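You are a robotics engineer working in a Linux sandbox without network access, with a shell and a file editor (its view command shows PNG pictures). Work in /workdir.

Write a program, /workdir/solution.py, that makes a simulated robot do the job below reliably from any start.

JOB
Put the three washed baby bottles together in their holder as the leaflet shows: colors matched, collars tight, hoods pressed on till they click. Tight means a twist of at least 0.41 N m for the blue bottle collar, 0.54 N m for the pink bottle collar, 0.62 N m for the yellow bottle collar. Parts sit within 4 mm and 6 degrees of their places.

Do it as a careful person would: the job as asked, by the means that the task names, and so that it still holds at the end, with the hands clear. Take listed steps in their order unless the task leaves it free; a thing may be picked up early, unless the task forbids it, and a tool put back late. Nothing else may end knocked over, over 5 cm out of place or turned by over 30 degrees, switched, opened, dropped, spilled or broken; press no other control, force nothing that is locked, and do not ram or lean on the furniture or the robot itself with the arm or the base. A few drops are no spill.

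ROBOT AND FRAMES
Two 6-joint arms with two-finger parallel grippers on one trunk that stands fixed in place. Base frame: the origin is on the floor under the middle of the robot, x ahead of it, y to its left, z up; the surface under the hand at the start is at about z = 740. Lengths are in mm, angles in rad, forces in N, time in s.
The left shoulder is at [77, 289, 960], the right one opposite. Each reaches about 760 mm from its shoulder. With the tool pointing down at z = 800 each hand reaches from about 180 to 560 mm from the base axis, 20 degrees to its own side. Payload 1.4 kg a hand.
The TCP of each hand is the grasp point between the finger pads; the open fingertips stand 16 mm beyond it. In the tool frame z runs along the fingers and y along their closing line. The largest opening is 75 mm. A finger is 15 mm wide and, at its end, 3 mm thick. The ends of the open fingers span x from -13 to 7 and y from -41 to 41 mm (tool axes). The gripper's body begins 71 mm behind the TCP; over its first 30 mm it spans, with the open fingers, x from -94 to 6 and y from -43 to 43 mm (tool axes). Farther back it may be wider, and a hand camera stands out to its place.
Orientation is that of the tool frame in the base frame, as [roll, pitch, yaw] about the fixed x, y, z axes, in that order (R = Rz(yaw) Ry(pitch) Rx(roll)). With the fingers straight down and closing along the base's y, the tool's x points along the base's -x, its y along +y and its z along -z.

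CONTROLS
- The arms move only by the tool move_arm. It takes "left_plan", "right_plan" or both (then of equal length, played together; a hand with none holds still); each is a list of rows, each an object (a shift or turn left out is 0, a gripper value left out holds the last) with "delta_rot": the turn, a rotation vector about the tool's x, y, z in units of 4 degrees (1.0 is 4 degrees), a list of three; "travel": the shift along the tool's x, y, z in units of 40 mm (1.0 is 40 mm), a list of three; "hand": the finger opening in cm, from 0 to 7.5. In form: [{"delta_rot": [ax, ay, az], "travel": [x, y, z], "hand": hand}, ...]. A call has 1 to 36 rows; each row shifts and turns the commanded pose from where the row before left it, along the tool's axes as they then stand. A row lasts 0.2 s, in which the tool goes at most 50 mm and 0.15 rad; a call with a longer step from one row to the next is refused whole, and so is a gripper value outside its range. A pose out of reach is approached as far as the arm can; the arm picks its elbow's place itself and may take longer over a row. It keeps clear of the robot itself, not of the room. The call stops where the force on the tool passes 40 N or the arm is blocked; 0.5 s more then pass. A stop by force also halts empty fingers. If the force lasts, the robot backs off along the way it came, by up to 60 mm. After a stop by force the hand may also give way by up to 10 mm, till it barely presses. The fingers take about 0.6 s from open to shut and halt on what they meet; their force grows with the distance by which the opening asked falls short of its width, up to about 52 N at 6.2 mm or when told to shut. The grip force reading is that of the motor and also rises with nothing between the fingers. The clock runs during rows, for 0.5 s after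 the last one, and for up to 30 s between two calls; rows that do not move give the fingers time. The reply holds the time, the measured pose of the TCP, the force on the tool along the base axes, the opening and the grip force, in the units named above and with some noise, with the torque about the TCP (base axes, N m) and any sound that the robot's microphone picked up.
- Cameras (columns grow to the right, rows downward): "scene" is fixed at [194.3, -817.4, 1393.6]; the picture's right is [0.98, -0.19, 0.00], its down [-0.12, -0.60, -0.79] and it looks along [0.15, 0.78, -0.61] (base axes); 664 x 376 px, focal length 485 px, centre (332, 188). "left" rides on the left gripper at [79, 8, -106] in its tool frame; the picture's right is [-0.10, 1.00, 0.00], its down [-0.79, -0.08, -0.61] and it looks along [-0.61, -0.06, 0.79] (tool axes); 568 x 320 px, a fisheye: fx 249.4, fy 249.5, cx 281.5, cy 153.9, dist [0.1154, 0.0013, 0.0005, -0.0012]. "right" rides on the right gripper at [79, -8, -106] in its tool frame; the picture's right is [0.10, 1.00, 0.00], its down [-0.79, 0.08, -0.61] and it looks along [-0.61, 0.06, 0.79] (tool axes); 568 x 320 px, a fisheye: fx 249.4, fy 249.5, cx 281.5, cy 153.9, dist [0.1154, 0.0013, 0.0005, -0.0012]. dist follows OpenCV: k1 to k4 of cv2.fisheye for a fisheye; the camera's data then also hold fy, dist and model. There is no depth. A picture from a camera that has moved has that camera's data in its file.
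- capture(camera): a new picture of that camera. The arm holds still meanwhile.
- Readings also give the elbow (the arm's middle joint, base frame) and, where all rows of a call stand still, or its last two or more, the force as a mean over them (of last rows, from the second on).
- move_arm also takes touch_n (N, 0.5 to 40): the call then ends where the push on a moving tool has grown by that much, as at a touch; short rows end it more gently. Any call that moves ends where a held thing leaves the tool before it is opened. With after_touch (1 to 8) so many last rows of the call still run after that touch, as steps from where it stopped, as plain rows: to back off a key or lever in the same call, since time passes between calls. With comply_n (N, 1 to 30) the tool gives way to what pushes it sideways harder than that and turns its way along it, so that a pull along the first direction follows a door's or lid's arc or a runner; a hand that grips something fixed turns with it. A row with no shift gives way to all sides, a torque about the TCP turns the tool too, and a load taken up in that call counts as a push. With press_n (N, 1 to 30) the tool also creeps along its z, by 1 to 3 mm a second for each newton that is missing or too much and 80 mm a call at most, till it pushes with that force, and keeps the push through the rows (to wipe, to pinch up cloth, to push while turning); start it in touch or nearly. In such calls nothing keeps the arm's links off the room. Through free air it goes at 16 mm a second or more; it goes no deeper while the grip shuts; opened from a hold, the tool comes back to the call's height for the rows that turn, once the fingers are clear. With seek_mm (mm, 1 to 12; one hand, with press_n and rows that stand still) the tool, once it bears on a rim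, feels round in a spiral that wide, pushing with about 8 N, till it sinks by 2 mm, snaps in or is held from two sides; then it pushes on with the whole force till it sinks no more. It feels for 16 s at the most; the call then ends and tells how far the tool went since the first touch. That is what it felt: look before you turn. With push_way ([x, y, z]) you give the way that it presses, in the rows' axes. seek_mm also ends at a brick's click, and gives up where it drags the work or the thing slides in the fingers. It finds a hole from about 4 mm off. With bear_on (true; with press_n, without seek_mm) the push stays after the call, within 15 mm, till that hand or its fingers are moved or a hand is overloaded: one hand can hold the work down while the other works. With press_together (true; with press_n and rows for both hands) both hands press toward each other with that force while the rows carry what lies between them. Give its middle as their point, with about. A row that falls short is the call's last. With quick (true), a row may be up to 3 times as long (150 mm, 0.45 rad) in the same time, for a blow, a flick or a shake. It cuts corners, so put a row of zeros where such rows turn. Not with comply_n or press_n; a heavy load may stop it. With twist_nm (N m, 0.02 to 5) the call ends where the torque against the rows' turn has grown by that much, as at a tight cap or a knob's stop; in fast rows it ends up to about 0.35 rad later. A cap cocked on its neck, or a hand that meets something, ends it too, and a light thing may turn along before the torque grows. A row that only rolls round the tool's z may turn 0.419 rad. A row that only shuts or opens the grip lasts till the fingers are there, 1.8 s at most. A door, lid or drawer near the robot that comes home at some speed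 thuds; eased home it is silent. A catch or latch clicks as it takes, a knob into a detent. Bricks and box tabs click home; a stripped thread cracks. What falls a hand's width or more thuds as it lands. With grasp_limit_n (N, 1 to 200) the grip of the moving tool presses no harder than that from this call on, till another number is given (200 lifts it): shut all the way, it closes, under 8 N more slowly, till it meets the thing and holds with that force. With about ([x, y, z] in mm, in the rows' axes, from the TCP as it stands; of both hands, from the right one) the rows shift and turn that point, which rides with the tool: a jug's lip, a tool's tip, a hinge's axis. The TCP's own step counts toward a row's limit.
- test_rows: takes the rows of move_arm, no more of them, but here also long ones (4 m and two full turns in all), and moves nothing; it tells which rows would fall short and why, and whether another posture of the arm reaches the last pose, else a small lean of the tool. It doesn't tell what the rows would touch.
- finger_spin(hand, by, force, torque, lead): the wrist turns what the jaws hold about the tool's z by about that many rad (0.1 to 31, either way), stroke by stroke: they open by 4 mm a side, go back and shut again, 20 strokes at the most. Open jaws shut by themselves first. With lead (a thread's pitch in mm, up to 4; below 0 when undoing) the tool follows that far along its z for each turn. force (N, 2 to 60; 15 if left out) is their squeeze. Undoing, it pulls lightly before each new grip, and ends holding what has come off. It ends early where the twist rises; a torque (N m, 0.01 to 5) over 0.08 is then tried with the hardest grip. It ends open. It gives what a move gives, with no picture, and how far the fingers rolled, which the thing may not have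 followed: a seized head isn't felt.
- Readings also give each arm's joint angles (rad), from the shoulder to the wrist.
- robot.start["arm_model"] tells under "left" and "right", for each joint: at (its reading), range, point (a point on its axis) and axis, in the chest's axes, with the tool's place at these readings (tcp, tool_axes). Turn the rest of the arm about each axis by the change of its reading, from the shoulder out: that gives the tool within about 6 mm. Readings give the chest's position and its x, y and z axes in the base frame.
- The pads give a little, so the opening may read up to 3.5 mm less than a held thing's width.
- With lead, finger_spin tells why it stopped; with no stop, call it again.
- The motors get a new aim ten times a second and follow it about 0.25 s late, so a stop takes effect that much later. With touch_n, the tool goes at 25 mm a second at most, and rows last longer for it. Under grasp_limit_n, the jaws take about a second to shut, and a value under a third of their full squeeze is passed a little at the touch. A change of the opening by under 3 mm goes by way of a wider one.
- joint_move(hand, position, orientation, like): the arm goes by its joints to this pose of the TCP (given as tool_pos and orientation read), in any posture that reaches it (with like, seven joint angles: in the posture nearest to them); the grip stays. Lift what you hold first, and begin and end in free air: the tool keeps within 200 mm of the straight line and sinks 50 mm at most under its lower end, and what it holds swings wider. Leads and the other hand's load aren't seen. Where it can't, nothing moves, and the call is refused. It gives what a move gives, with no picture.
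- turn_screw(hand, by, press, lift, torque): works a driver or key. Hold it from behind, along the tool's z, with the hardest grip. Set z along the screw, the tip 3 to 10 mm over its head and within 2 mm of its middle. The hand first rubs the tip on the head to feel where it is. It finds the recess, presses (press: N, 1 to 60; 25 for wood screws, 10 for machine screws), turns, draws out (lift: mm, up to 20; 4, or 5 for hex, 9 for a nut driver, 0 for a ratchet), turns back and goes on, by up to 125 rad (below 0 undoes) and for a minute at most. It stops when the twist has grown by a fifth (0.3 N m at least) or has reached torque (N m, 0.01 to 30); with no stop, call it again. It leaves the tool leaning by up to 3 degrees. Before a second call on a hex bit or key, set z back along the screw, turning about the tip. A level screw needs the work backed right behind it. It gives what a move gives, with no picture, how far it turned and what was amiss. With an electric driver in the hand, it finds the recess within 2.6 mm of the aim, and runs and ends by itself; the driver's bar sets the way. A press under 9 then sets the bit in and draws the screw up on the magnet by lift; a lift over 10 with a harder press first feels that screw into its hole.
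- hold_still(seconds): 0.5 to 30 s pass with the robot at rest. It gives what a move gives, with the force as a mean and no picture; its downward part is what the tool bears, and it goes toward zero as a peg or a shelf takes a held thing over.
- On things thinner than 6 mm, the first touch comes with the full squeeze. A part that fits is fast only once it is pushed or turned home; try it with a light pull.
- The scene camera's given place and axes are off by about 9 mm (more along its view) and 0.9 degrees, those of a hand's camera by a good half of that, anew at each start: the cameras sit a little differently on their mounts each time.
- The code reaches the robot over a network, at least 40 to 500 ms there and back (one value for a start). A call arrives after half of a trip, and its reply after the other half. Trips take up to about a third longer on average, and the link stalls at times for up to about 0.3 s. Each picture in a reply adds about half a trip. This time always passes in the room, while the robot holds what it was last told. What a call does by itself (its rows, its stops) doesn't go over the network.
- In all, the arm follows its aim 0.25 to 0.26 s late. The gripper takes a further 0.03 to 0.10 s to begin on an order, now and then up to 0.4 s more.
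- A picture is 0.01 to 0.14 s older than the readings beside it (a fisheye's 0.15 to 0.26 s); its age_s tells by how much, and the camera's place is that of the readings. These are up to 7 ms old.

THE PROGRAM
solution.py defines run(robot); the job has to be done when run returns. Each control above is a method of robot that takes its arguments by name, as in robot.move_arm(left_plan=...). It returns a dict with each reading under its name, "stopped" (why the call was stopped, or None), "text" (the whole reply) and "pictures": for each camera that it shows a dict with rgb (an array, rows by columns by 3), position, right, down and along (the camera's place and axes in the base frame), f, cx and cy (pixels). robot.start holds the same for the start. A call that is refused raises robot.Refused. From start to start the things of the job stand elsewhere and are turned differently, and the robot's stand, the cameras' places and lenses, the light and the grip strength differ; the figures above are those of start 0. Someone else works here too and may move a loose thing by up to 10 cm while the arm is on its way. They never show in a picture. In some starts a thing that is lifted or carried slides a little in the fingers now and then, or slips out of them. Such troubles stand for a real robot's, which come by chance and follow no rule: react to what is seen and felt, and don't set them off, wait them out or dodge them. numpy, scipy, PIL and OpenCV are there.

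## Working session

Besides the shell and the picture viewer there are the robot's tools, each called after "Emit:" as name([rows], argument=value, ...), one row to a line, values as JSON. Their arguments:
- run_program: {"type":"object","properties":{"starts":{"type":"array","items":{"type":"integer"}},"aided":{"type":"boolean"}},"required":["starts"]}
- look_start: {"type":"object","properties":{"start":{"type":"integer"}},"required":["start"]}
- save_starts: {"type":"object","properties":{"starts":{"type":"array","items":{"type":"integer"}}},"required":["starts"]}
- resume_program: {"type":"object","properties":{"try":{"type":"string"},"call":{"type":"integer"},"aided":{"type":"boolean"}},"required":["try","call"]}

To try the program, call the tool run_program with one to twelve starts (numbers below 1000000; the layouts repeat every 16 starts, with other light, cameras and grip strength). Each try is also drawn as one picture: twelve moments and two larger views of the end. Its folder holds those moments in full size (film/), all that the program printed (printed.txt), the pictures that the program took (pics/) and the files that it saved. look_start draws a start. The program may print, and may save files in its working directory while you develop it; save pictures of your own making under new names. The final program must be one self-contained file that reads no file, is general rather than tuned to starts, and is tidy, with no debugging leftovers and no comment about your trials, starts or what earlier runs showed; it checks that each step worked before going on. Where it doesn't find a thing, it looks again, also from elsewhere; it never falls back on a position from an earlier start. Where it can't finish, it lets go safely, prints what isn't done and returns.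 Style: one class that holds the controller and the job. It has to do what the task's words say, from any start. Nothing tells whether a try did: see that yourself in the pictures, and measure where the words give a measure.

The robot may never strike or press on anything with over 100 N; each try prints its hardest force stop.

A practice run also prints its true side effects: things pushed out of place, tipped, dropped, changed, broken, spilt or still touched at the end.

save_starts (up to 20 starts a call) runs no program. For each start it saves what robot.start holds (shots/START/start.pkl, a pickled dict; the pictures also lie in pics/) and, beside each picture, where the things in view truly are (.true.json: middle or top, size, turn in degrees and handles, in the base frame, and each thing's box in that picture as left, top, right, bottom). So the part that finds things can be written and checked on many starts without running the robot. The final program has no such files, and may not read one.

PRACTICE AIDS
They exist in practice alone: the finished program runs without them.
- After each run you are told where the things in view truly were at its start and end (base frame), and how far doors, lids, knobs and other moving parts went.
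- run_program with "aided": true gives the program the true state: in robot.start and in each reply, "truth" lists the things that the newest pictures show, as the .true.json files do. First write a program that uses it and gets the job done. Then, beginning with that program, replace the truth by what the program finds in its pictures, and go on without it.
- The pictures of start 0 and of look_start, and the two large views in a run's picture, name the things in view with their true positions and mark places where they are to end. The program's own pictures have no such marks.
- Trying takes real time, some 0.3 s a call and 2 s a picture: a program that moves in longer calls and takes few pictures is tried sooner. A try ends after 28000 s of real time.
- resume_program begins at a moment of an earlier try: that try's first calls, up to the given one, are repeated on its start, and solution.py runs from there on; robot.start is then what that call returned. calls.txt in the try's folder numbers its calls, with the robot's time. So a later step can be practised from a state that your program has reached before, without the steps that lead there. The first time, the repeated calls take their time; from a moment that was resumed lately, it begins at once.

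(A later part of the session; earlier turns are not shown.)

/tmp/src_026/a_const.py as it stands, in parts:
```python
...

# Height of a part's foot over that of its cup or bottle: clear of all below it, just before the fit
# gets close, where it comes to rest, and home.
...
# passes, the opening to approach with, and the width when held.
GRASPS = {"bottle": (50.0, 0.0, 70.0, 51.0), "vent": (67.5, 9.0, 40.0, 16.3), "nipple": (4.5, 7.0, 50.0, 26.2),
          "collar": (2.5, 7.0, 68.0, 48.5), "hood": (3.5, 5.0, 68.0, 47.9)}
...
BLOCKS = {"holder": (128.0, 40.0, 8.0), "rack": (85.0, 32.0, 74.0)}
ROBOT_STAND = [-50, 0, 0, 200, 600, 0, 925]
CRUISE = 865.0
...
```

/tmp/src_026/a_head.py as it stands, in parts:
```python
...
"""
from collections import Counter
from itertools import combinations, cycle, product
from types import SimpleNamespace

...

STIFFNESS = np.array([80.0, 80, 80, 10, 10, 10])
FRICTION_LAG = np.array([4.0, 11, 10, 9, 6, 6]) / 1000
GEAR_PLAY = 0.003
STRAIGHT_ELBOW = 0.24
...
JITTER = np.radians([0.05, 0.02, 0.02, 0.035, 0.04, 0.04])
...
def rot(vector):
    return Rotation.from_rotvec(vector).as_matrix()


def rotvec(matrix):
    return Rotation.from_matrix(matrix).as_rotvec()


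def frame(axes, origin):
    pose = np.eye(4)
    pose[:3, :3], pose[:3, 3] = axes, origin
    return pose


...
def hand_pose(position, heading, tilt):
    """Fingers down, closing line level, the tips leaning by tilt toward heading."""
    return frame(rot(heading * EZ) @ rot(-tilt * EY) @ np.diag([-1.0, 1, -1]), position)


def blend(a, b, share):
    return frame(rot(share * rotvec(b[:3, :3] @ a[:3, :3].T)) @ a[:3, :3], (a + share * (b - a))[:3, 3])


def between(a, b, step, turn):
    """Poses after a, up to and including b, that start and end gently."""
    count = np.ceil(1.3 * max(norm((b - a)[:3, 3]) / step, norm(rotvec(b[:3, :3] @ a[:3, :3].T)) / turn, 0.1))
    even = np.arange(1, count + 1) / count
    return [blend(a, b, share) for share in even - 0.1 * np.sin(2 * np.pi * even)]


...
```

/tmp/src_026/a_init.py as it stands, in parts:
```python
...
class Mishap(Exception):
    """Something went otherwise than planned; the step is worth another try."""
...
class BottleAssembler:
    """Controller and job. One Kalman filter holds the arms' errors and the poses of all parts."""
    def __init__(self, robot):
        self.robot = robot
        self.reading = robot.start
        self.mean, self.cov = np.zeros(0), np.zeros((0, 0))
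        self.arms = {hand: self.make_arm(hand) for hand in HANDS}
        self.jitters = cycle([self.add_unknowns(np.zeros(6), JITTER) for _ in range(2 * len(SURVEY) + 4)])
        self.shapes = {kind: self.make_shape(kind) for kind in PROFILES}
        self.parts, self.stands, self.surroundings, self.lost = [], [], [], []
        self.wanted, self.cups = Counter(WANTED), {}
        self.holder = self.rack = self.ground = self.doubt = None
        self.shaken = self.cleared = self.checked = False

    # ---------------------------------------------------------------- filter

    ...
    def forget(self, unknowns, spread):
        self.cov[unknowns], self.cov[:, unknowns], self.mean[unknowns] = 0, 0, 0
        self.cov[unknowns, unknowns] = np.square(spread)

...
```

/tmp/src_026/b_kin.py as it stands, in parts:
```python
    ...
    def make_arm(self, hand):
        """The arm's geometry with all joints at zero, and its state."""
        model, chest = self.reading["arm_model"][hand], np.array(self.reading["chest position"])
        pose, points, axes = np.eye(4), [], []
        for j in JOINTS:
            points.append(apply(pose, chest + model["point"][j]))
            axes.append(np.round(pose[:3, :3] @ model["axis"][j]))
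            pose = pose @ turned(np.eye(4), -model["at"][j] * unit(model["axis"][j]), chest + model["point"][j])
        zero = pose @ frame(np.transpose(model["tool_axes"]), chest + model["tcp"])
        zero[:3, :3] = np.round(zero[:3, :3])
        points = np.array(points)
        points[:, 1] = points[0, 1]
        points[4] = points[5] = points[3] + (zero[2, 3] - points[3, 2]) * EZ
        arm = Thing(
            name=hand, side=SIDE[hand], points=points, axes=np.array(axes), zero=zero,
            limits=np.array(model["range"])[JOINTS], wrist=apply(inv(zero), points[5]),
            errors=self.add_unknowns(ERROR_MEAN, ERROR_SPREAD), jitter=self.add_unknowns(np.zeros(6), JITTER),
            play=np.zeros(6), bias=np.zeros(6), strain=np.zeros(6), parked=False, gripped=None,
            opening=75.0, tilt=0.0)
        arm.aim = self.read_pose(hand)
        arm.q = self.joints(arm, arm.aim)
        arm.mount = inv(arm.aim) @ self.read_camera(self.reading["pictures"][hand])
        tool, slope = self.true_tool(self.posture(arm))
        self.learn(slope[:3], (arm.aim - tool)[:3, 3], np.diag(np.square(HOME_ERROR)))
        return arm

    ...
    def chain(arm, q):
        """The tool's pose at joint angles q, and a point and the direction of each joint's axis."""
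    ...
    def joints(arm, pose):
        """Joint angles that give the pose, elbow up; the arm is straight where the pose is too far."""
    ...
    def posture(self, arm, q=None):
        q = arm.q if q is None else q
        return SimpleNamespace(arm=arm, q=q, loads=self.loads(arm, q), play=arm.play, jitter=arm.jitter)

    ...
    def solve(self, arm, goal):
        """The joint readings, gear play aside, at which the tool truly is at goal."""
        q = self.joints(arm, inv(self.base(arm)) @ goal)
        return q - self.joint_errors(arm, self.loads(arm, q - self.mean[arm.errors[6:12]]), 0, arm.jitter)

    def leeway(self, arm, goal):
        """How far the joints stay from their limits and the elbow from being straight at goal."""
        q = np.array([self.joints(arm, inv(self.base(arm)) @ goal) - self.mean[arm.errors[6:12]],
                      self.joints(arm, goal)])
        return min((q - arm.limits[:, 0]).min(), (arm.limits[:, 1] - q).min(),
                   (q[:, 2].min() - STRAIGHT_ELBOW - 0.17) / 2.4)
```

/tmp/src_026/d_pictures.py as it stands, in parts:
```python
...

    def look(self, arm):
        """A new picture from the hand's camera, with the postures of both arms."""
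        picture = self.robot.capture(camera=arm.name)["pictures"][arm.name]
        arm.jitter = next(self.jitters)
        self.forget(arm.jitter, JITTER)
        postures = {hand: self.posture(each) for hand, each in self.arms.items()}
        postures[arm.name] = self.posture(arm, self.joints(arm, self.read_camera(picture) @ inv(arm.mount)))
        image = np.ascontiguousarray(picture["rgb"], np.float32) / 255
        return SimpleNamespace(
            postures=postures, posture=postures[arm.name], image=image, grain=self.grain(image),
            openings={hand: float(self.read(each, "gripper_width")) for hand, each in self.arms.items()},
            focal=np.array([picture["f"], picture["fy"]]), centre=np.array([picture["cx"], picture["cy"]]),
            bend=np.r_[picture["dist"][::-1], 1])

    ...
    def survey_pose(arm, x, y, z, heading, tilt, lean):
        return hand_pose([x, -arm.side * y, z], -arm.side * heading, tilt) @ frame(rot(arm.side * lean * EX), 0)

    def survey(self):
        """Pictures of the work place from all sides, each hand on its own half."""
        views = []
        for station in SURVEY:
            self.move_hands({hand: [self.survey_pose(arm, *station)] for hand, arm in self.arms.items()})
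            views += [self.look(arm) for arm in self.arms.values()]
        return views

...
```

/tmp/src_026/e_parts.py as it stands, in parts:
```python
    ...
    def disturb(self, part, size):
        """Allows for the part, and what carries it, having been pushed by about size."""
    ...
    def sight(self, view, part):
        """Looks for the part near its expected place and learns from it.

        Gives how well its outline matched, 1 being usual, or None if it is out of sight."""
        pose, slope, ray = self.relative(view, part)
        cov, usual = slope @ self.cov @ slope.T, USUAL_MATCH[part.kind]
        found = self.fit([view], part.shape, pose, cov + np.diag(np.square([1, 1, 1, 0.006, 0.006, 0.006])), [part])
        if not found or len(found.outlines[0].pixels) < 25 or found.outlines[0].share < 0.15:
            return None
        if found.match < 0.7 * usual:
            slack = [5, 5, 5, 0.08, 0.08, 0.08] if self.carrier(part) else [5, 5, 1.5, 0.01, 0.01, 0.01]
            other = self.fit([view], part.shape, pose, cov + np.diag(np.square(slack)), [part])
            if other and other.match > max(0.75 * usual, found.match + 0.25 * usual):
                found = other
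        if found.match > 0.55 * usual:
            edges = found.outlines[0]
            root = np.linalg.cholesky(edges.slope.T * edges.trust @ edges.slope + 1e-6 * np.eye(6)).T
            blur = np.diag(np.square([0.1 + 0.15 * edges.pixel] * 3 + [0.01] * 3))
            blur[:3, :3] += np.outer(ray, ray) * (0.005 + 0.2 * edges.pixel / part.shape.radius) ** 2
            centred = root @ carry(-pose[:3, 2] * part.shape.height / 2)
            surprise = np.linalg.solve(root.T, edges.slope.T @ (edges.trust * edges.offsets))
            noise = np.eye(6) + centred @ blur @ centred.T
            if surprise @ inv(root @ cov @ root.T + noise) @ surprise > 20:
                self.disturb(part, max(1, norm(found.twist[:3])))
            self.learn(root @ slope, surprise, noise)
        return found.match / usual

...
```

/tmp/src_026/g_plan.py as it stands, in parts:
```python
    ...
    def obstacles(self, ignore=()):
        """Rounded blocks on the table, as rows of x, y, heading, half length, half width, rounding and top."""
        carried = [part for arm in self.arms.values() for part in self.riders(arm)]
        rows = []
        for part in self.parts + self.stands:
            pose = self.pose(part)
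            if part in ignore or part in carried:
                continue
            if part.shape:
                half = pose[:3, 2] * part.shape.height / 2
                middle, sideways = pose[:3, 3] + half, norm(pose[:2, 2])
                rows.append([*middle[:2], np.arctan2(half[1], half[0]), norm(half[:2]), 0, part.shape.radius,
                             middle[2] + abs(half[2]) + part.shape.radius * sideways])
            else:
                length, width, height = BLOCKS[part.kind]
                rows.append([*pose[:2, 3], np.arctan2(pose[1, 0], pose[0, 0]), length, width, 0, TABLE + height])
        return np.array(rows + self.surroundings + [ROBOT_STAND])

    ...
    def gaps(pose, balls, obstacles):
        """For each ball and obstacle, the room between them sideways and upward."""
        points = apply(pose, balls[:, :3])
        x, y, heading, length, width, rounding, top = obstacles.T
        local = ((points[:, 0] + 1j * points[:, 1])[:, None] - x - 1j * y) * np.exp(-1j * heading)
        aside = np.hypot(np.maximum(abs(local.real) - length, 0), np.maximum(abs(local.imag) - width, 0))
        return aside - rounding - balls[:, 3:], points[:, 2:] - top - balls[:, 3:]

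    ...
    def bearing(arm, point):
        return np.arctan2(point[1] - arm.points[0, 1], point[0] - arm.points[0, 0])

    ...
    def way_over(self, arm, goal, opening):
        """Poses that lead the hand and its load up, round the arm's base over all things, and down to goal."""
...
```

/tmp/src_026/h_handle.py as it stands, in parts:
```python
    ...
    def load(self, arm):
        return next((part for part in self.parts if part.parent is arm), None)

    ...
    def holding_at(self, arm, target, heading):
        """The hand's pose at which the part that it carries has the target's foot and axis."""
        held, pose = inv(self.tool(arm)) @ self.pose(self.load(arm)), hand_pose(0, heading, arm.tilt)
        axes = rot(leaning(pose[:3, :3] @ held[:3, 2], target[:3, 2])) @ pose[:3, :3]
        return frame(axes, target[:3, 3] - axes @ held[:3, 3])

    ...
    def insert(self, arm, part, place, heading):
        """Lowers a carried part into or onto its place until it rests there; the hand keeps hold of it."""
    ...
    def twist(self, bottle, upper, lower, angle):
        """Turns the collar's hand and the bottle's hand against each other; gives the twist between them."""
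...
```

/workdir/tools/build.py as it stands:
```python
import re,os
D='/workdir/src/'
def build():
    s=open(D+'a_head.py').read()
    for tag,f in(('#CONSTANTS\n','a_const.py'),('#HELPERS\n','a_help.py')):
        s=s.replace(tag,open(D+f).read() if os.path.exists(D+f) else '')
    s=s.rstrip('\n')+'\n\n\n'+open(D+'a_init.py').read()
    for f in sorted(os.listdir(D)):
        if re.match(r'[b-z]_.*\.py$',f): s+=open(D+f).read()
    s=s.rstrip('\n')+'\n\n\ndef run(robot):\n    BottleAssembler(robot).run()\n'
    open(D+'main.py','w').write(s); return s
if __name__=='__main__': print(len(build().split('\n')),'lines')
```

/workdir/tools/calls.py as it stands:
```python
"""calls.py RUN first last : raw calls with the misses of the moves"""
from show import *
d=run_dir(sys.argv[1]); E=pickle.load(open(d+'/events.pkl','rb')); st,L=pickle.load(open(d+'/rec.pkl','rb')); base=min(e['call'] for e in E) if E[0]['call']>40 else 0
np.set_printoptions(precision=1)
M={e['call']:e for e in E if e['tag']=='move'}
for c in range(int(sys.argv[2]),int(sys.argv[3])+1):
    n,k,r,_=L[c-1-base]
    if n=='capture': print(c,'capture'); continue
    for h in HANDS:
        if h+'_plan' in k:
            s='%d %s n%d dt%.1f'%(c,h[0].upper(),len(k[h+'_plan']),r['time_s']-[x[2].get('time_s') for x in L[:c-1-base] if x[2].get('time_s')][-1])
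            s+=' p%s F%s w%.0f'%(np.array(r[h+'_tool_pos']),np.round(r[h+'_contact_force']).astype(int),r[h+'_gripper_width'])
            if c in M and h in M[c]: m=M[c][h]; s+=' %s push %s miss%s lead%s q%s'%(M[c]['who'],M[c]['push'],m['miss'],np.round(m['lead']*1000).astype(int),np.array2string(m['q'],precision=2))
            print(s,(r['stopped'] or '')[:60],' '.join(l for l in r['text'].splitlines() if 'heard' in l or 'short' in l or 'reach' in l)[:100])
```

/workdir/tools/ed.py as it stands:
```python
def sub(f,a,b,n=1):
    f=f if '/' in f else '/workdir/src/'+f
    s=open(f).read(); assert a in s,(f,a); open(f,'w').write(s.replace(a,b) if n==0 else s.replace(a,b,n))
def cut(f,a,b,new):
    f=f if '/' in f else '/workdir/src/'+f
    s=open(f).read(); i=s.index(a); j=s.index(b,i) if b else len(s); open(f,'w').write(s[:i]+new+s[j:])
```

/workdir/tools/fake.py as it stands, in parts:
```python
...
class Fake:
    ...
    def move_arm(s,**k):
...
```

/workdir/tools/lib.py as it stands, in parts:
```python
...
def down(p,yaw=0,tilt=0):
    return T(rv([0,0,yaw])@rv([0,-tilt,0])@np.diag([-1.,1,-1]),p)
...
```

```bash
cd /workdir; export PYTHONWARNINGS=ignore; cat > src/c_motion.py <<'E'
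    # ---------------------------------------------------------------- motion

    def read(self, arm, name):
        return np.array(self.reading[f"{arm.name}_{name}"])

    def read_pose(self, hand):
        axes = Rotation.from_euler("xyz", self.reading[f"{hand}_orientation"]).as_matrix()
        return frame(axes, self.reading[f"{hand}_tool_pos"])

    def listen(self, reply):
        self.clicks += any(sound in str(reply.get("heard")) for sound in ("snap", "click"))
        return reply

    def take_reading(self, reply):
        self.reading = self.listen(reply)
        for arm in self.arms.values():
            q = self.joints(arm, self.read_pose(arm.name))
            arm.play = np.clip(arm.play + (q - arm.q) / GEAR_PLAY, -1, 1)
            arm.q = q

    def rows_to(self, arm, steps):
        """The rows that lead through commanded poses; a number among them sets the opening."""
        rows = []
        for step in steps:
            if np.isscalar(step):
                rows.append({"hand": step / 10})
                continue
            shift, spin = step[:3, 3] - arm.aim[:3, 3], rotvec(arm.aim[:3, :3].T @ step[:3, :3])
            count = int(max(norm(shift) / 49, norm(spin) / 0.148)) + 1
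            for i in range(count):
                axes = arm.aim[:3, :3] @ rot(spin * i / count)
                rows.append({"travel": (shift @ axes / count / 40).tolist(),
                             "delta_rot": (np.degrees(spin) / count / 4).tolist()})
            arm.aim = step
        return rows

    def send(self, aims):
        """Plays a list of commanded poses and openings for each hand."""
        plans = {hand: self.rows_to(self.arms[hand], steps) for hand, steps in aims.items()}
        length = max(map(len, plans.values()))
        for first in range(0, length, 36):
            self.take_reading(self.robot.move_arm(**{
                f"{hand}_plan": (rows + [{"travel": [0, 0, 0]}] * (length - len(rows)))[first:first + 36]
                for hand, rows in plans.items()}))
            trouble = self.reading["stopped"] or next((key for key in self.reading if "out of reach" in key), None)
            if trouble:
                for hand in plans:
                    self.start_afresh(self.arms[hand])
                raise Mishap(trouble.split(";")[0])

    def start_afresh(self, arm):
        """After a call that was cut short, makes the commanded pose the one at which the hand stands."""
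        arm.aim = self.read_pose(arm.name)
        with suppress(self.robot.Refused):
            self.take_reading(self.robot.joint_move(hand=arm.name, **{
                name: self.read(arm, reading).tolist()
                for name, reading in (("position", "tool_pos"), ("orientation", "orientation"), ("like", "joint angles"))}))

    def command(self, arm, q, way=0, strain=0):
        """The commanded pose that holds the joints at q, or brings them there from the given way."""
        loads = self.loads(arm, q)
        q = q + way * (FRICTION + FRICTION_BY_LOAD * abs(loads)) - DROOP * loads + strain
        return self.chain(arm, np.r_[q[:2], max(q[2], STRAIGHT_ELBOW + 0.14), q[3:]])[0]

    def aims_along(self, arm, stations):
        """Commanded poses that take the tool through true poses in spite of friction and gear play."""
        gear = self.mean[arm.errors[18:24]]
        links, way, aims = arm.q + gear * arm.play, np.zeros(6), []
        for pose, push in stations:
            change = self.solve(arm, pose) - links
            tool, points, lines = self.chain(arm, links)
            by_joint = np.cross(lines, tool[:3, 3] - points).T
            idle = change * (abs(change) < [0, 0, 0, 0.005, 0.005, 0.005])
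            change += np.r_[np.linalg.solve(by_joint[:, :3], by_joint @ idle), 0, 0, 0] - idle
            moves = abs(change) > 0.0005
            links, way = links + change * moves, np.where(moves, np.sign(change), way)
            aims.append(self.command(arm, links - gear * np.where(way, way, arm.play), way,
                                     -push * by_joint[2] / 1000 / STIFFNESS))
        return aims

    def paced(self, arm, path):
        """The path after its first pose, slowed where the links would not keep up with the motors."""
        offsets = [self.joints(arm, pose) - self.solve(arm, pose) for pose in path]
        counts = np.minimum(abs(np.diff(offsets, axis=0)).max(1) // 0.012 + 1, 12)
        return [blend(a, b, share) for a, b, count in zip(path, path[1:], counts)
                for share in np.arange(1, count + 1) / count]

    def stations(self, arm, stages, step, turn):
        """A true pose and a downward push for each row; a stage is a pose, or a number that sets the push."""
        pose, push, rows = self.tool(arm), 0.0, []
        for stage in stages:
            if np.isscalar(stage):
                ramp = np.linspace(push, stage, int(abs(stage - push) / 5) + 2)
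                rows, push = rows + [(pose, each) for each in np.r_[push, ramp]], stage
            else:
                leg = self.paced(arm, [pose] + between(pose, stage, step, turn))
                rows, pose = rows + [(each, push) for each in leg], stage
        return rows

    def move_hands(self, goals, step=40.0, turn=0.13, opening=None):
        """Takes each hand through its stages, after setting the opening if one is given."""
        aims, endings = {}, {}
        for hand, stages in goals.items():
            arm = self.arms[hand]
            stations = self.stations(arm, stages, step, turn)
            steps = self.aims_along(arm, stations)
            aims[hand] = [self.slack(arm), opening] * (opening is not None) + steps + steps[-1:] * (2 + (step > 20))
            endings[hand] = self.solve(arm, stations[-1][0]) - self.solve(arm, stations[-3:][0][0])
        self.send(aims)
        for hand, last in endings.items():
            self.arms[hand].play = np.where(abs(last) > 0.01, np.sign(last), self.arms[hand].play)

    def move(self, arm, *stages, **manner):
        self.move_hands({arm.name: stages}, **manner)

    def settle(self, arm, goal):
        for _ in range(2):
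            if norm((self.tool(arm) - goal)[:3, 3] * [1, 1, 0.8]) > 1.9:
                self.move(arm, goal, step=6)

    def slack(self, arm):
        """The commanded pose at which the hand stays where it is and presses on nothing."""
        return self.command(arm, arm.q)

    def grip(self, arm, opening):
        self.send({arm.name: [self.slack(arm), opening]})
        return float(self.read(arm, "gripper_width"))

    def let_go(self, arm):
        arm.gripped = None
        self.send({arm.name: [self.slack(arm)] * 3 + [arm.opening]})
E
python - <<'E'
import sys; sys.path.insert(0,'tools')
from ed import *
sub('a_head.py','from collections import Counter\n','from collections import Counter\nfrom contextlib import suppress\n')
sub('a_head.py','''STIFFNESS = np.array([80.0, 80, 80, 10, 10, 10])
FRICTION_LAG = np.array([4.0, 11, 10, 9, 6, 6]) / 1000
''','''# Per joint: N m for each rad that it trails its command; how far it trails by friction, how much
# more for each N m that it bears, and how far that load pulls it down.
STIFFNESS = np.array([80.0, 80, 80, 10, 10, 10])
FRICTION = np.array([4, 3.1, 6.8, 7.1, 6.2, 5.9]) / 1000
FRICTION_BY_LOAD = np.array([0, 1.37, 0.43, 0, 6.8, 0]) / 1000
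DROOP = np.array([0, 0.38, 0.25, 0.85, 2.6, 0]) / 1000
''')
sub('b_kin.py','play=np.zeros(6), bias=np.zeros(6), strain=np.zeros(6), parked=False, gripped=None,\n            opening=75.0, tilt=0.0)','play=np.zeros(6), parked=False, gripped=None, opening=75.0, tilt=0.0)')
sub('a_init.py','''        self.shaken = self.cleared = self.checked = False
''','''        self.shaken = self.cleared = self.checked = False
        self.clicks = 0
''')
sub('d_pictures.py','''    def look(self, arm):
        """A new picture from the hand's camera, with the postures of both arms."""
        picture = self.robot.capture(camera=arm.name)["pictures"][arm.name]
        arm.jitter = next(self.jitters)
        self.forget(arm.jitter, JITTER)
''','''    def look(self, arm, unsteady=1):
        """A new picture from the hand's camera, with the postures of both arms; a hand in touch is less steady."""
        picture = self.listen(self.robot.capture(camera=arm.name))["pictures"][arm.name]
        arm.jitter = next(self.jitters)
        self.forget(arm.jitter, unsteady * JITTER)
''')
sub('d_pictures.py','''            self.move_hands({hand: [self.survey_pose(arm, *station)] for hand, arm in self.arms.items()})
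''','''            with suppress(Mishap):
                self.move_hands({hand: [self.survey_pose(arm, *station)] for hand, arm in self.arms.items()})
''')
sub('e_parts.py','''                self.disturb(part, max(1, norm(found.twist[:3])))
''','''                size, jitter = max(1, norm(found.twist[:3])), view.posture.jitter
                self.disturb(part, size)
                self.cov[jitter, jitter] += np.square(min(size, 3) / 600 * np.array([1, 1, 1, 2, 2, 0]))
''')
E
python tools/show.py 026_16 195 210 | cut -c1-200; python tools/calls.py 026_16 200 209 | cut -c1-260; ls runs/026_start16/state*
```

```text
195 fetch amber nipple pink bottle right 0.78 take 1.37 give 0.45 ease 0.71
  197 reach_for R | nipple 1.02 z740.1 t0.0 err(0.7 -1.2 0.1) t0 o: bo1.1 cu1.0
  199 reach_for R | nipple 0.98 z740.1 t0.0 err(1.0 -1.4 0.1) t0 o: 
  204 pick_up R | nipple 0.86 z740.8 t1.1 err(-0.3 -0.9 0.8) t3 o: 
205 fit_on right amber nipple pink bottle 0.44
  207 insert R | nipple 1.15 z863.5 t2.5 err(18.2 4.4 27.5) t1 | bottle -- z745.5 t0.3 err(0.1 1.8 -0.5) t0 || est(114.9 69.4 117.9) true(97.0 67.0 90.0) o: bo-0.0 ve-0.0 ni0.0 cu-0.2
  210 insert R | nipple 1.07 z869.8 t1.9 err(-2.6 -0.8 1.8) t2 o: bo1.2 bo1.0 ve1.1 ve1.2 ve1.3 bo1.0 ni1.0 cu0.8
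200 R n4 dt1.5 p[589.1 -31.2 762.5] F[-9 -3  4] w50 settle push None miss[-9.3 -3.3 -4.7] lead[ -5  37 -60  25 -10  23] q[ 0.34  1.21  0.92  0.52  0.9  -0.86]  
201 R n5 dt1.6 p[589.5 -30.4 762.9] F[-1 -2  6] w50 settle push None miss[-8.7 -3.  -4.2] lead[ -6  21 -22  -5  -9  22] q[ 0.34  1.24  0.86  0.57  0.9  -0.86]  
202 R n5 dt1.5 p[597.8 -29.3 765.4] F[-6  0  3] w50 settle push None miss[-0.6 -0.7 -2.1] lead[ -3  18 -26  -5  -2  19] q[ 0.34  1.24  0.85  0.53  0.89 -0.85]  
203 R n1 dt1.2 p[603.1 -28.7 767. ] F[2 0 4] w26  
204 capture
205 R n5 dt1.8 p[605.5 -28.2 783.2] F[-5 -2  0] w26 pick_up push None miss[ 1.8  0.3 -5.2] lead[ -2 -26   8   1  -3  24] q[ 0.33  1.24  0.79  0.58  0.89 -0.86]  
206 R n26 dt1.7 p[613.7 -27.5 889.9] F[-6 -3  1] w26 travel push None miss[118.7  67.2 -16. ] lead[ 110 -982 1663 -989  651  895] q[ 0.33  1.29  0.27  1.03  0.9  -0.86]  right hand out of reach, approached as far as the arm can: row 5 (row 5: the arm is stretc
207 capture
208 R n36 dt1.6 p[613.  -25.5 890.7] F[1 0 0] w26  right hand out of reach, approached as far as the arm can: row 1 (row 1: the arm is stretched; short
209 R n19 dt4.4 p[496.7 -98.2 896.9] F[4 2 0] w26 insert push None miss[ 1.4 -7.8  7.2] lead[  39  -20   52 -119   56   50] q[ 0.4   0.36  1.9   0.08  1.47 -0.04]  
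runs/026_start16/state105.pkl
runs/026_start16/state116.pkl
runs/026_start16/state126.pkl
runs/026_start16/state139.pkl
runs/026_start16/state149.pkl
runs/026_start16/state162.pkl
runs/026_start16/state172.pkl
runs/026_start16/state185.pkl
runs/026_start16/state193.pkl
runs/026_start16/state195.pkl
runs/026_start16/state205.pkl
runs/026_start16/state219.pkl
runs/026_start16/state221.pkl
runs/026_start16/state227.pkl
runs/026_start16/state237.pkl
runs/026_start16/state262.pkl
runs/026_start16/state263.pkl
runs/026_start16/state289.pkl
runs/026_start16/state299.pkl
runs/026_start16/state30.pkl
runs/026_start16/state312.pkl
runs/026_start16/state314.pkl
runs/026_start16/state320.pkl
runs/026_start16/state330.pkl
runs/026_start16/state380.pkl
runs/026_start16/state381.pkl
runs/026_start16/state39.pkl
runs/026_start16/state431.pkl
runs/026_start16/state432.pkl
runs/026_start16/state461.pkl
runs/026_start16/state52.pkl
runs/026_start16/state528.pkl
runs/026_start16/state541.pkl
runs/026_start16/state553.pkl
runs/026_start16/state572.pkl
runs/026_start16/state61.pkl
runs/026_start16/state639.pkl
runs/026_start16/state651.pkl
runs/026_start16/state662.pkl
runs/026_start16/state697.pkl
runs/026_start16/state74.pkl
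runs/026_start16/state789.pkl
runs/026_start16/state802.pkl
runs/026_start16/state812.pkl
runs/026_start16/state826.pkl
runs/026_start16/state827.pkl
runs/026_start16/state844.pkl
runs/026_start16/state846.pkl
runs/026_start16/state85.pkl
runs/026_start16/state852.pkl
runs/026_start16/state863.pkl
runs/026_start16/state877.pkl
runs/026_start16/state878.pkl
runs/026_start16/state892.pkl
runs/026_start16/state893.pkl
runs/026_start16/state907.pkl
runs/026_start16/state908.pkl
runs/026_start16/state922.pkl
runs/026_start16/state923.pkl
runs/026_start16/state937.pkl
runs/026_start16/state938.pkl
runs/026_start16/state952.pkl
runs/026_start16/state953.pkl
runs/026_start16/state96.pkl
runs/026_start16/state967.pkl
runs/026_start16/state968.pkl
```

```bash
cd /workdir; export PYTHONWARNINGS=ignore; python tools/build.py; cat > /tmp/s1.py <<'E'
import sys; sys.path.insert(0,'/workdir/tools')
from traced import *
a=pickle.load(open('runs/026_start16/state205.pkl','rb')); arm=a.arms['right']; part=a.load(arm)
print(np.degrees(a.mean[arm.errors[3:12]]),a.mean[arm.errors[:3]])
goal=a.holding_at(arm,a.pose(part.place)@frame(np.eye(3),[0,0,134]),.44)
P=a.way_over(arm,goal,26)
print(a.tool(arm)[:3,3],a.leeway(arm,a.tool(arm)))
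for p in P[:5]: print(p[:3,3],'%.2f'%a.leeway(arm,p),a.solve(arm,p),a.joints(arm,p))
for p,_ in a.stations(arm,P,40,.13)[:12]: print(p[:3,3],'%.2f'%a.leeway(arm,p),a.solve(arm,p),a.joints(arm,p))
E
python /tmp/s1.py
```

```text
1730 lines
[-0.11 -0.42  0.15  0.03 -0.59  0.26  1.99  1.1  -0.94] [ 5.77  2.25 -4.4 ]
[602.86 -30.37 772.96] 0.12732784023043847
[602.86 -30.37 772.96] 0.13 [ 0.34  1.24  0.79  0.58  0.89 -0.86] [ 0.34  1.28  0.72  0.66  0.92 -0.88]
[595.69 -33.92 882.57] 0.04 [ 0.33  1.11  0.61  0.9   0.89 -0.86] [ 0.34  1.17  0.51  0.98  0.92 -0.88]
[591.96 -37.12 882.57] 0.16 [ 0.34  0.99  0.85  0.71  0.94 -0.75] [ 0.34  1.03  0.8   0.78  0.97 -0.77]
[581.05 -43.83 882.57] 0.27 [ 0.34  0.87  1.08  0.55  0.99 -0.65] [ 0.35  0.89  1.05  0.6   1.02 -0.67]
[570.1  -50.5  882.57] 0.34 [ 0.35  0.77  1.26  0.42  1.05 -0.56] [ 0.35  0.8   1.23  0.47  1.08 -0.58]
[602.86 -30.37 772.96] 0.13 [ 0.34  1.24  0.79  0.58  0.89 -0.86] [ 0.34  1.28  0.72  0.66  0.92 -0.88]
[601.78 -30.9  789.4 ] 0.13 [ 0.34  1.21  0.79  0.61  0.89 -0.86] [ 0.34  1.25  0.72  0.69  0.92 -0.88]
[599.27 -32.15 827.77] 0.11 [ 0.33  1.15  0.76  0.71  0.89 -0.86] [ 0.34  1.19  0.68  0.79  0.92 -0.88]
[596.77 -33.39 866.13] 0.07 [ 0.33  1.11  0.67  0.83  0.89 -0.86] [ 0.34  1.17  0.58  0.91  0.92 -0.88]
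[596.23 -33.66 874.35] 0.06 [ 0.33  1.11  0.64  0.86  0.89 -0.86] [ 0.34  1.17  0.55  0.95  0.92 -0.88]
[595.69 -33.92 882.57] 0.04 [ 0.33  1.11  0.61  0.9   0.89 -0.86] [ 0.34  1.17  0.51  0.98  0.92 -0.88]
[594.95 -34.56 882.57] 0.07 [ 0.33  1.08  0.67  0.85  0.9  -0.84] [ 0.34  1.13  0.59  0.93  0.93 -0.86]
[594.2  -35.2  882.57] 0.10 [ 0.34  1.05  0.72  0.81  0.91 -0.82] [ 0.34  1.1   0.65  0.88  0.94 -0.83]
[593.46 -35.84 882.57] 0.12 [ 0.34  1.03  0.77  0.78  0.92 -0.8 ] [ 0.34  1.07  0.7   0.85  0.95 -0.81]
[592.71 -36.48 882.57] 0.14 [ 0.34  1.01  0.81  0.74  0.93 -0.77] [ 0.34  1.05  0.75  0.81  0.96 -0.79]
[591.96 -37.12 882.57] 0.16 [ 0.34  0.99  0.85  0.71  0.94 -0.75] [ 0.34  1.03  0.8   0.78  0.97 -0.77]
[586.5  -40.48 882.57] 0.22 [ 0.34  0.92  0.98  0.62  0.97 -0.7 ] [ 0.34  0.95  0.94  0.68  0.99 -0.72]
```

```bash
cd /workdir; export PYTHONWARNINGS=ignore; python - <<'E'
import sys; sys.path.insert(0,'tools')
from ed import *
cut('a_const.py',"# Height of a part's foot over that",'TIGHT =','''# Height of a part's foot over that of its cup or bottle: clear of all below it, the most at which
# it can be in, where it comes to rest, and home.
HEIGHTS = {"bottle": (36, 10, 6, 6), "vent": (105, 46, 43, 43), "nipple": (118, 112, 108, 108),
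           "collar": (145, 102.5, 100, 94), "hood": (145, 111.7, 110.5, 108)}

# The way in, as offset along the hand's heading, height and tilt. A cap is hooked over what it
# covers with its near side low, drawn against it and then levelled, which centres it.
WAYS_IN = {"bottle": [(-1, 41, 0), (-1, 22, 0), (-0.5, 4.5, 0)],
           "vent": [(-1, 54, 0), (-1, 46, 0), (-0.5, 42, 0)],
           "nipple": [(-4.5, 124, 0.2), (-4.5, 116, 0.2), (3, 114, 0.2), (1, 110, 0), (-0.7, 107, 0)],
           "collar": [(-4, 116, 0.17), (-4, 108, 0.17), (3, 102.5, 0.17), (1.5, 101, 0), (-0.7, 99, 0)],
           "hood": [(-4.5, 121, 0.19), (-4.5, 112.5, 0.19), (3, 111.5, 0.19), (1.5, 110.5, 0), (-0.7, 109.5, 0)]}
''')
sub('a_const.py','"vent": (67.5, 9.0','"vent": (69.0, 9.0')
sub('a_const.py','"nipple": (4.5, 7.0','"nipple": (7.5, 7.0')
sub('a_const.py','ROBOT_STAND = [-50, 0, 0, 200, 600, 0, 925]','ROBOT_STAND = [[-50, 0, 0, 200, 600, 0, 925], [-50, 0, 0, 222, 420, 0, 848]]')
sub('g_plan.py','self.surroundings + [ROBOT_STAND]','self.surroundings + ROBOT_STAND')
E
python tools/build.py; cat > /tmp/m2.py <<'E'
import sys; sys.path.insert(0,'/workdir/tools')
from traced import *
import re
o=pickle.load(open('runs/027_start16/map.pkl','rb'))
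st,L=pickle.load(open('runs/026_start16/rec.pkl','rb'))
class R: start=st
a=BottleAssembler(R); arm=a.arms['right']
balls=a.balls(arm,75,False)
res=[]
for x,y,t,sw,q,text,r in o:
    bad=str([v for k,v in r.items() if 'short' in k])
    p=np.array([x,y,755.]); T=hand_pose(p,a.bearing(arm,p)+sw,t)
    e=[round(float(np.maximum(g[0]-1,2.5*g[1]).min()/18),2) for ob in ROBOT_STAND for g in [a.gaps(T,balls,np.array([ob]))]]
    res.append((min(e),e,x,y,t,sw,bad[:75]))
for r in sorted(res):
    if -1.2<r[0]<1.2 or (r[0]>0)!=(r[-1]=='[]'): print(r)
E
python /tmp/m2.py
```

```text
1738 lines
(-1.18, [-0.08, -1.18], 220, 150, 0.65, 0, "['row 1, 2, 3 (row 1: the arm would meet the other arm; short by 57.0 mm an")
(-1.02, [0.2, -1.02], 290, -50, 0.35, -1.2, "['row 2, 3 (row 2: the arm would meet the other arm; short by 57.0 mm and 0")
(-1.02, [0.21, -1.02], 250, -50, 0.35, 0, "['row 2, 3 (row 2: the arm would meet the other arm; short by 49.0 mm and 0")
(-0.95, [-0.72, -0.95], 190, -350, 0.65, -1.2, '["row 2, 3 (row 2: the arm would meet the robot\'s body; short by 18.0 mm an')
(-0.92, [0.3, -0.92], 290, -200, 0.35, 0, '["row 3 (row 3: the arm would meet the robot\'s body; short by 25.0 mm and 0')
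(-0.84, [0.26, -0.84], 220, 150, 0.35, 0, "['row 1, 2, 3 (row 1: the arm would meet the other arm; short by 57.0 mm an")
(-0.74, [-0.02, -0.74], 220, 250, 0.65, 0, "['row 1, 2, 3 (row 1: the arm would meet the other arm; short by 105.0 mm a")
(-0.72, [-0.72, -0.72], 190, -350, 0.35, -1.2, '["row 2, 3 (row 2: the arm would meet the robot\'s body; short by 19.0 mm an')
(-0.72, [-0.72, -0.72], 190, -200, 0.35, 1.2, '["row 2, 3 (row 2: the arm would meet the robot\'s body; short by 18.0 mm an')
(-0.72, [-0.72, -0.72], 190, -200, 0.65, 1.2, '["row 2, 3 (row 2: the arm would meet the robot\'s body; short by 18.0 mm an')
(-0.72, [-0.72, -0.72], 190, -50, 0.35, 1.2, "['row 2, 3 (row 2: the arm would meet the other arm; short by 66.0 mm and 0")
(-0.72, [-0.72, -0.72], 190, -50, 0.65, 1.2, '["row 2, 3 (row 2: the arm would meet the robot\'s body; short by 21.0 mm an')
(-0.72, [-0.72, -0.72], 190, 50, 0.35, 1.2, "['row 2, 3 (row 2: the arm would meet the other arm; short by 223.0 mm and ")
(-0.72, [-0.72, -0.72], 190, 50, 0.65, 1.2, "['row 2, 3 (row 2: the arm would meet the other arm; short by 223.0 mm and ")
(-0.72, [-0.72, -0.72], 190, 150, 0.35, 1.2, "['row 1, 2, 3 (row 1: the arm would meet the other arm; short by 57.0 mm an")
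(-0.72, [-0.72, -0.72], 190, 150, 0.65, 1.2, "['row 1, 2, 3 (row 1: the arm would meet the other arm; short by 57.0 mm an")
(-0.72, [-0.72, -0.72], 190, 250, 0.65, 1.2, "['row 1, 2, 3 (row 1: the arm would meet the other arm; short by 105.0 mm a")
(-0.72, [-0.72, -0.72], 220, 50, 0.35, 1.2, "['row 2, 3 (row 2: the arm would meet the other arm; short by 203.0 mm and ")
(-0.72, [-0.72, -0.72], 220, 150, 0.35, 1.2, "['row 1, 2, 3 (row 1: the arm would meet the other arm; short by 57.0 mm an")
(-0.72, [-0.71, -0.72], 220, -50, 0.35, 1.2, "['row 2, 3 (row 2: the arm would meet the other arm; short by 58.0 mm and 0")
(-0.72, [-0.06, -0.72], 220, -200, 0.35, 1.2, '["row 3 (row 3: the arm would meet the robot\'s body; short by 64.0 mm and 0')
(-0.72, [0.22, -0.72], 220, -50, 0.65, 1.2, '["row 3 (row 3: the arm would meet the robot\'s body; short by 45.0 mm and 0')
(-0.72, [0.24, -0.72], 220, -200, 0.65, 1.2, '["row 3 (row 3: the arm would meet the robot\'s body; short by 58.0 mm and 0')
(-0.72, [0.26, -0.72], 220, 250, 0.35, 0, "['row 1, 2, 3 (row 1: the arm would meet the other arm; short by 105.0 mm a")
(-0.72, [0.29, -0.72], 220, -350, 0.65, -1.2, '["row 3 (row 3: the arm would meet the robot\'s body; short by 78.0 mm and 0')
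(-0.72, [0.34, -0.72], 220, 50, 0.65, 1.2, "['row 2, 3 (row 2: the arm would meet the other arm; short by 203.0 mm and ")
(-0.72, [0.36, -0.72], 220, -350, 0.35, -1.2, '["row 3 (row 3: the arm would meet the robot\'s body; short by 70.0 mm and 0')
(-0.72, [0.44, -0.72], 220, 150, 0.65, 1.2, "['row 1, 2, 3 (row 1: the arm would meet the other arm; short by 57.0 mm an")
(-0.62, [0.6, -0.62], 250, 50, 0.65, 0, "['row 2, 3 (row 2: the arm would meet the other arm; short by 186.0 mm and ")
(-0.32, [0.9, -0.32], 250, 150, 0.35, 1.2, "['row 1, 2, 3 (row 1: the arm would meet the other arm; short by 57.0 mm an")
(-0.31, [0.92, -0.31], 250, 50, 0.35, 1.2, "['row 2, 3 (row 2: the arm would meet the other arm; short by 186.0 mm and ")
(-0.27, [-0.27, 0.24], 250, -350, 0.65, 1.2, '[]')
(-0.2, [1.02, -0.2], 250, -50, 0.35, 1.2, "['row 2, 3 (row 2: the arm would meet the other arm; short by 49.0 mm and 0")
(-0.18, [1.05, -0.18], 290, -200, 0.65, -1.2, '[]')
(-0.14, [1.08, -0.14], 250, 50, 0.35, 0, "['row 2, 3 (row 2: the arm would meet the other arm; short by 186.0 mm and ")
(0.03, [1.26, 0.03], 290, -50, 0.65, 0, '[]')
(0.07, [1.28, 0.07], 250, 150, 0.65, 0, "['row 1, 2, 3 (row 1: the arm would meet the other arm; short by 57.0 mm an")
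(0.32, [0.32, 0.44], 250, -350, 0.35, 1.2, '[]')
(0.37, [1.6, 0.37], 250, 250, 0.65, 0, "['row 1, 2, 3 (row 1: the arm would meet the other arm; short by 105.0 mm a")
(0.46, [1.68, 0.46], 250, 150, 0.35, 0, "['row 1, 2, 3 (row 1: the arm would meet the other arm; short by 57.0 mm an")
(0.53, [1.75, 0.53], 290, -200, 0.35, -1.2, '[]')
(0.56, [1.78, 0.56], 250, -200, 0.35, 1.2, '[]')
(0.62, [1.85, 0.62], 250, -50, 0.65, 1.2, '[]')
(0.66, [1.88, 0.66], 250, -350, 0.65, -1.2, '[]')
(0.71, [1.94, 0.71], 290, -50, 0.35, 0, "['row 2, 3 (row 2: the arm would meet the other arm; short by 40.0 mm and 0")
(0.72, [1.94, 0.72], 250, 50, 0.65, 1.2, "['row 2, 3 (row 2: the arm would meet the other arm; short by 185.0 mm and ")
(0.74, [1.96, 0.74], 250, -200, 0.65, 1.2, '[]')
(0.77, [1.99, 0.77], 250, -350, 0.35, -1.2, '[]')
(0.81, [2.04, 0.81], 250, 150, 0.65, 1.2, "['row 1, 2, 3 (row 1: the arm would meet the other arm; short by 57.0 mm an")
(1.04, [2.26, 1.04], 290, 50, 0.65, 0, "['row 2, 3 (row 2: the arm would meet the other arm; short by 168.0 mm and ")
(1.59, [2.81, 1.59], 290, 50, 0.35, 0, "['row 2, 3 (row 2: the arm would meet the other arm; short by 168.0 mm and ")
(1.77, [2.99, 1.77], 290, 150, 0.65, 0, "['row 1, 2, 3 (row 1: the arm would meet the other arm; short by 57.0 mm an")
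(1.91, [3.13, 1.91], 290, 150, 0.35, 1.2, "['row 1, 2, 3 (row 1: the arm would meet the other arm; short by 57.0 mm an")
(1.96, [3.18, 1.96], 290, 50, 0.35, 1.2, "['row 2, 3 (row 2: the arm would meet the other arm; short by 168.0 mm and ")
(2.13, [3.35, 2.13], 290, -50, 0.35, 1.2, "['row 2, 3 (row 2: the arm would meet the other arm; short by 37.0 mm and 0")
(2.23, [3.45, 2.23], 290, 150, 0.35, 0, "['row 1, 2, 3 (row 1: the arm would meet the other arm; short by 57.0 mm an")
(2.31, [3.52, 2.31], 290, 250, 0.65, 0, "['row 1, 2, 3 (row 1: the arm would meet the other arm; short by 105.0 mm a")
(2.88, [4.1, 2.88], 290, 50, 0.65, 1.2, "['row 2, 3 (row 2: the arm would meet the other arm; short by 167.0 mm and ")
(2.96, [4.18, 2.96], 290, 150, 0.65, 1.2, "['row 1, 2, 3 (row 1: the arm would meet the other arm; short by 57.0 mm an")
```

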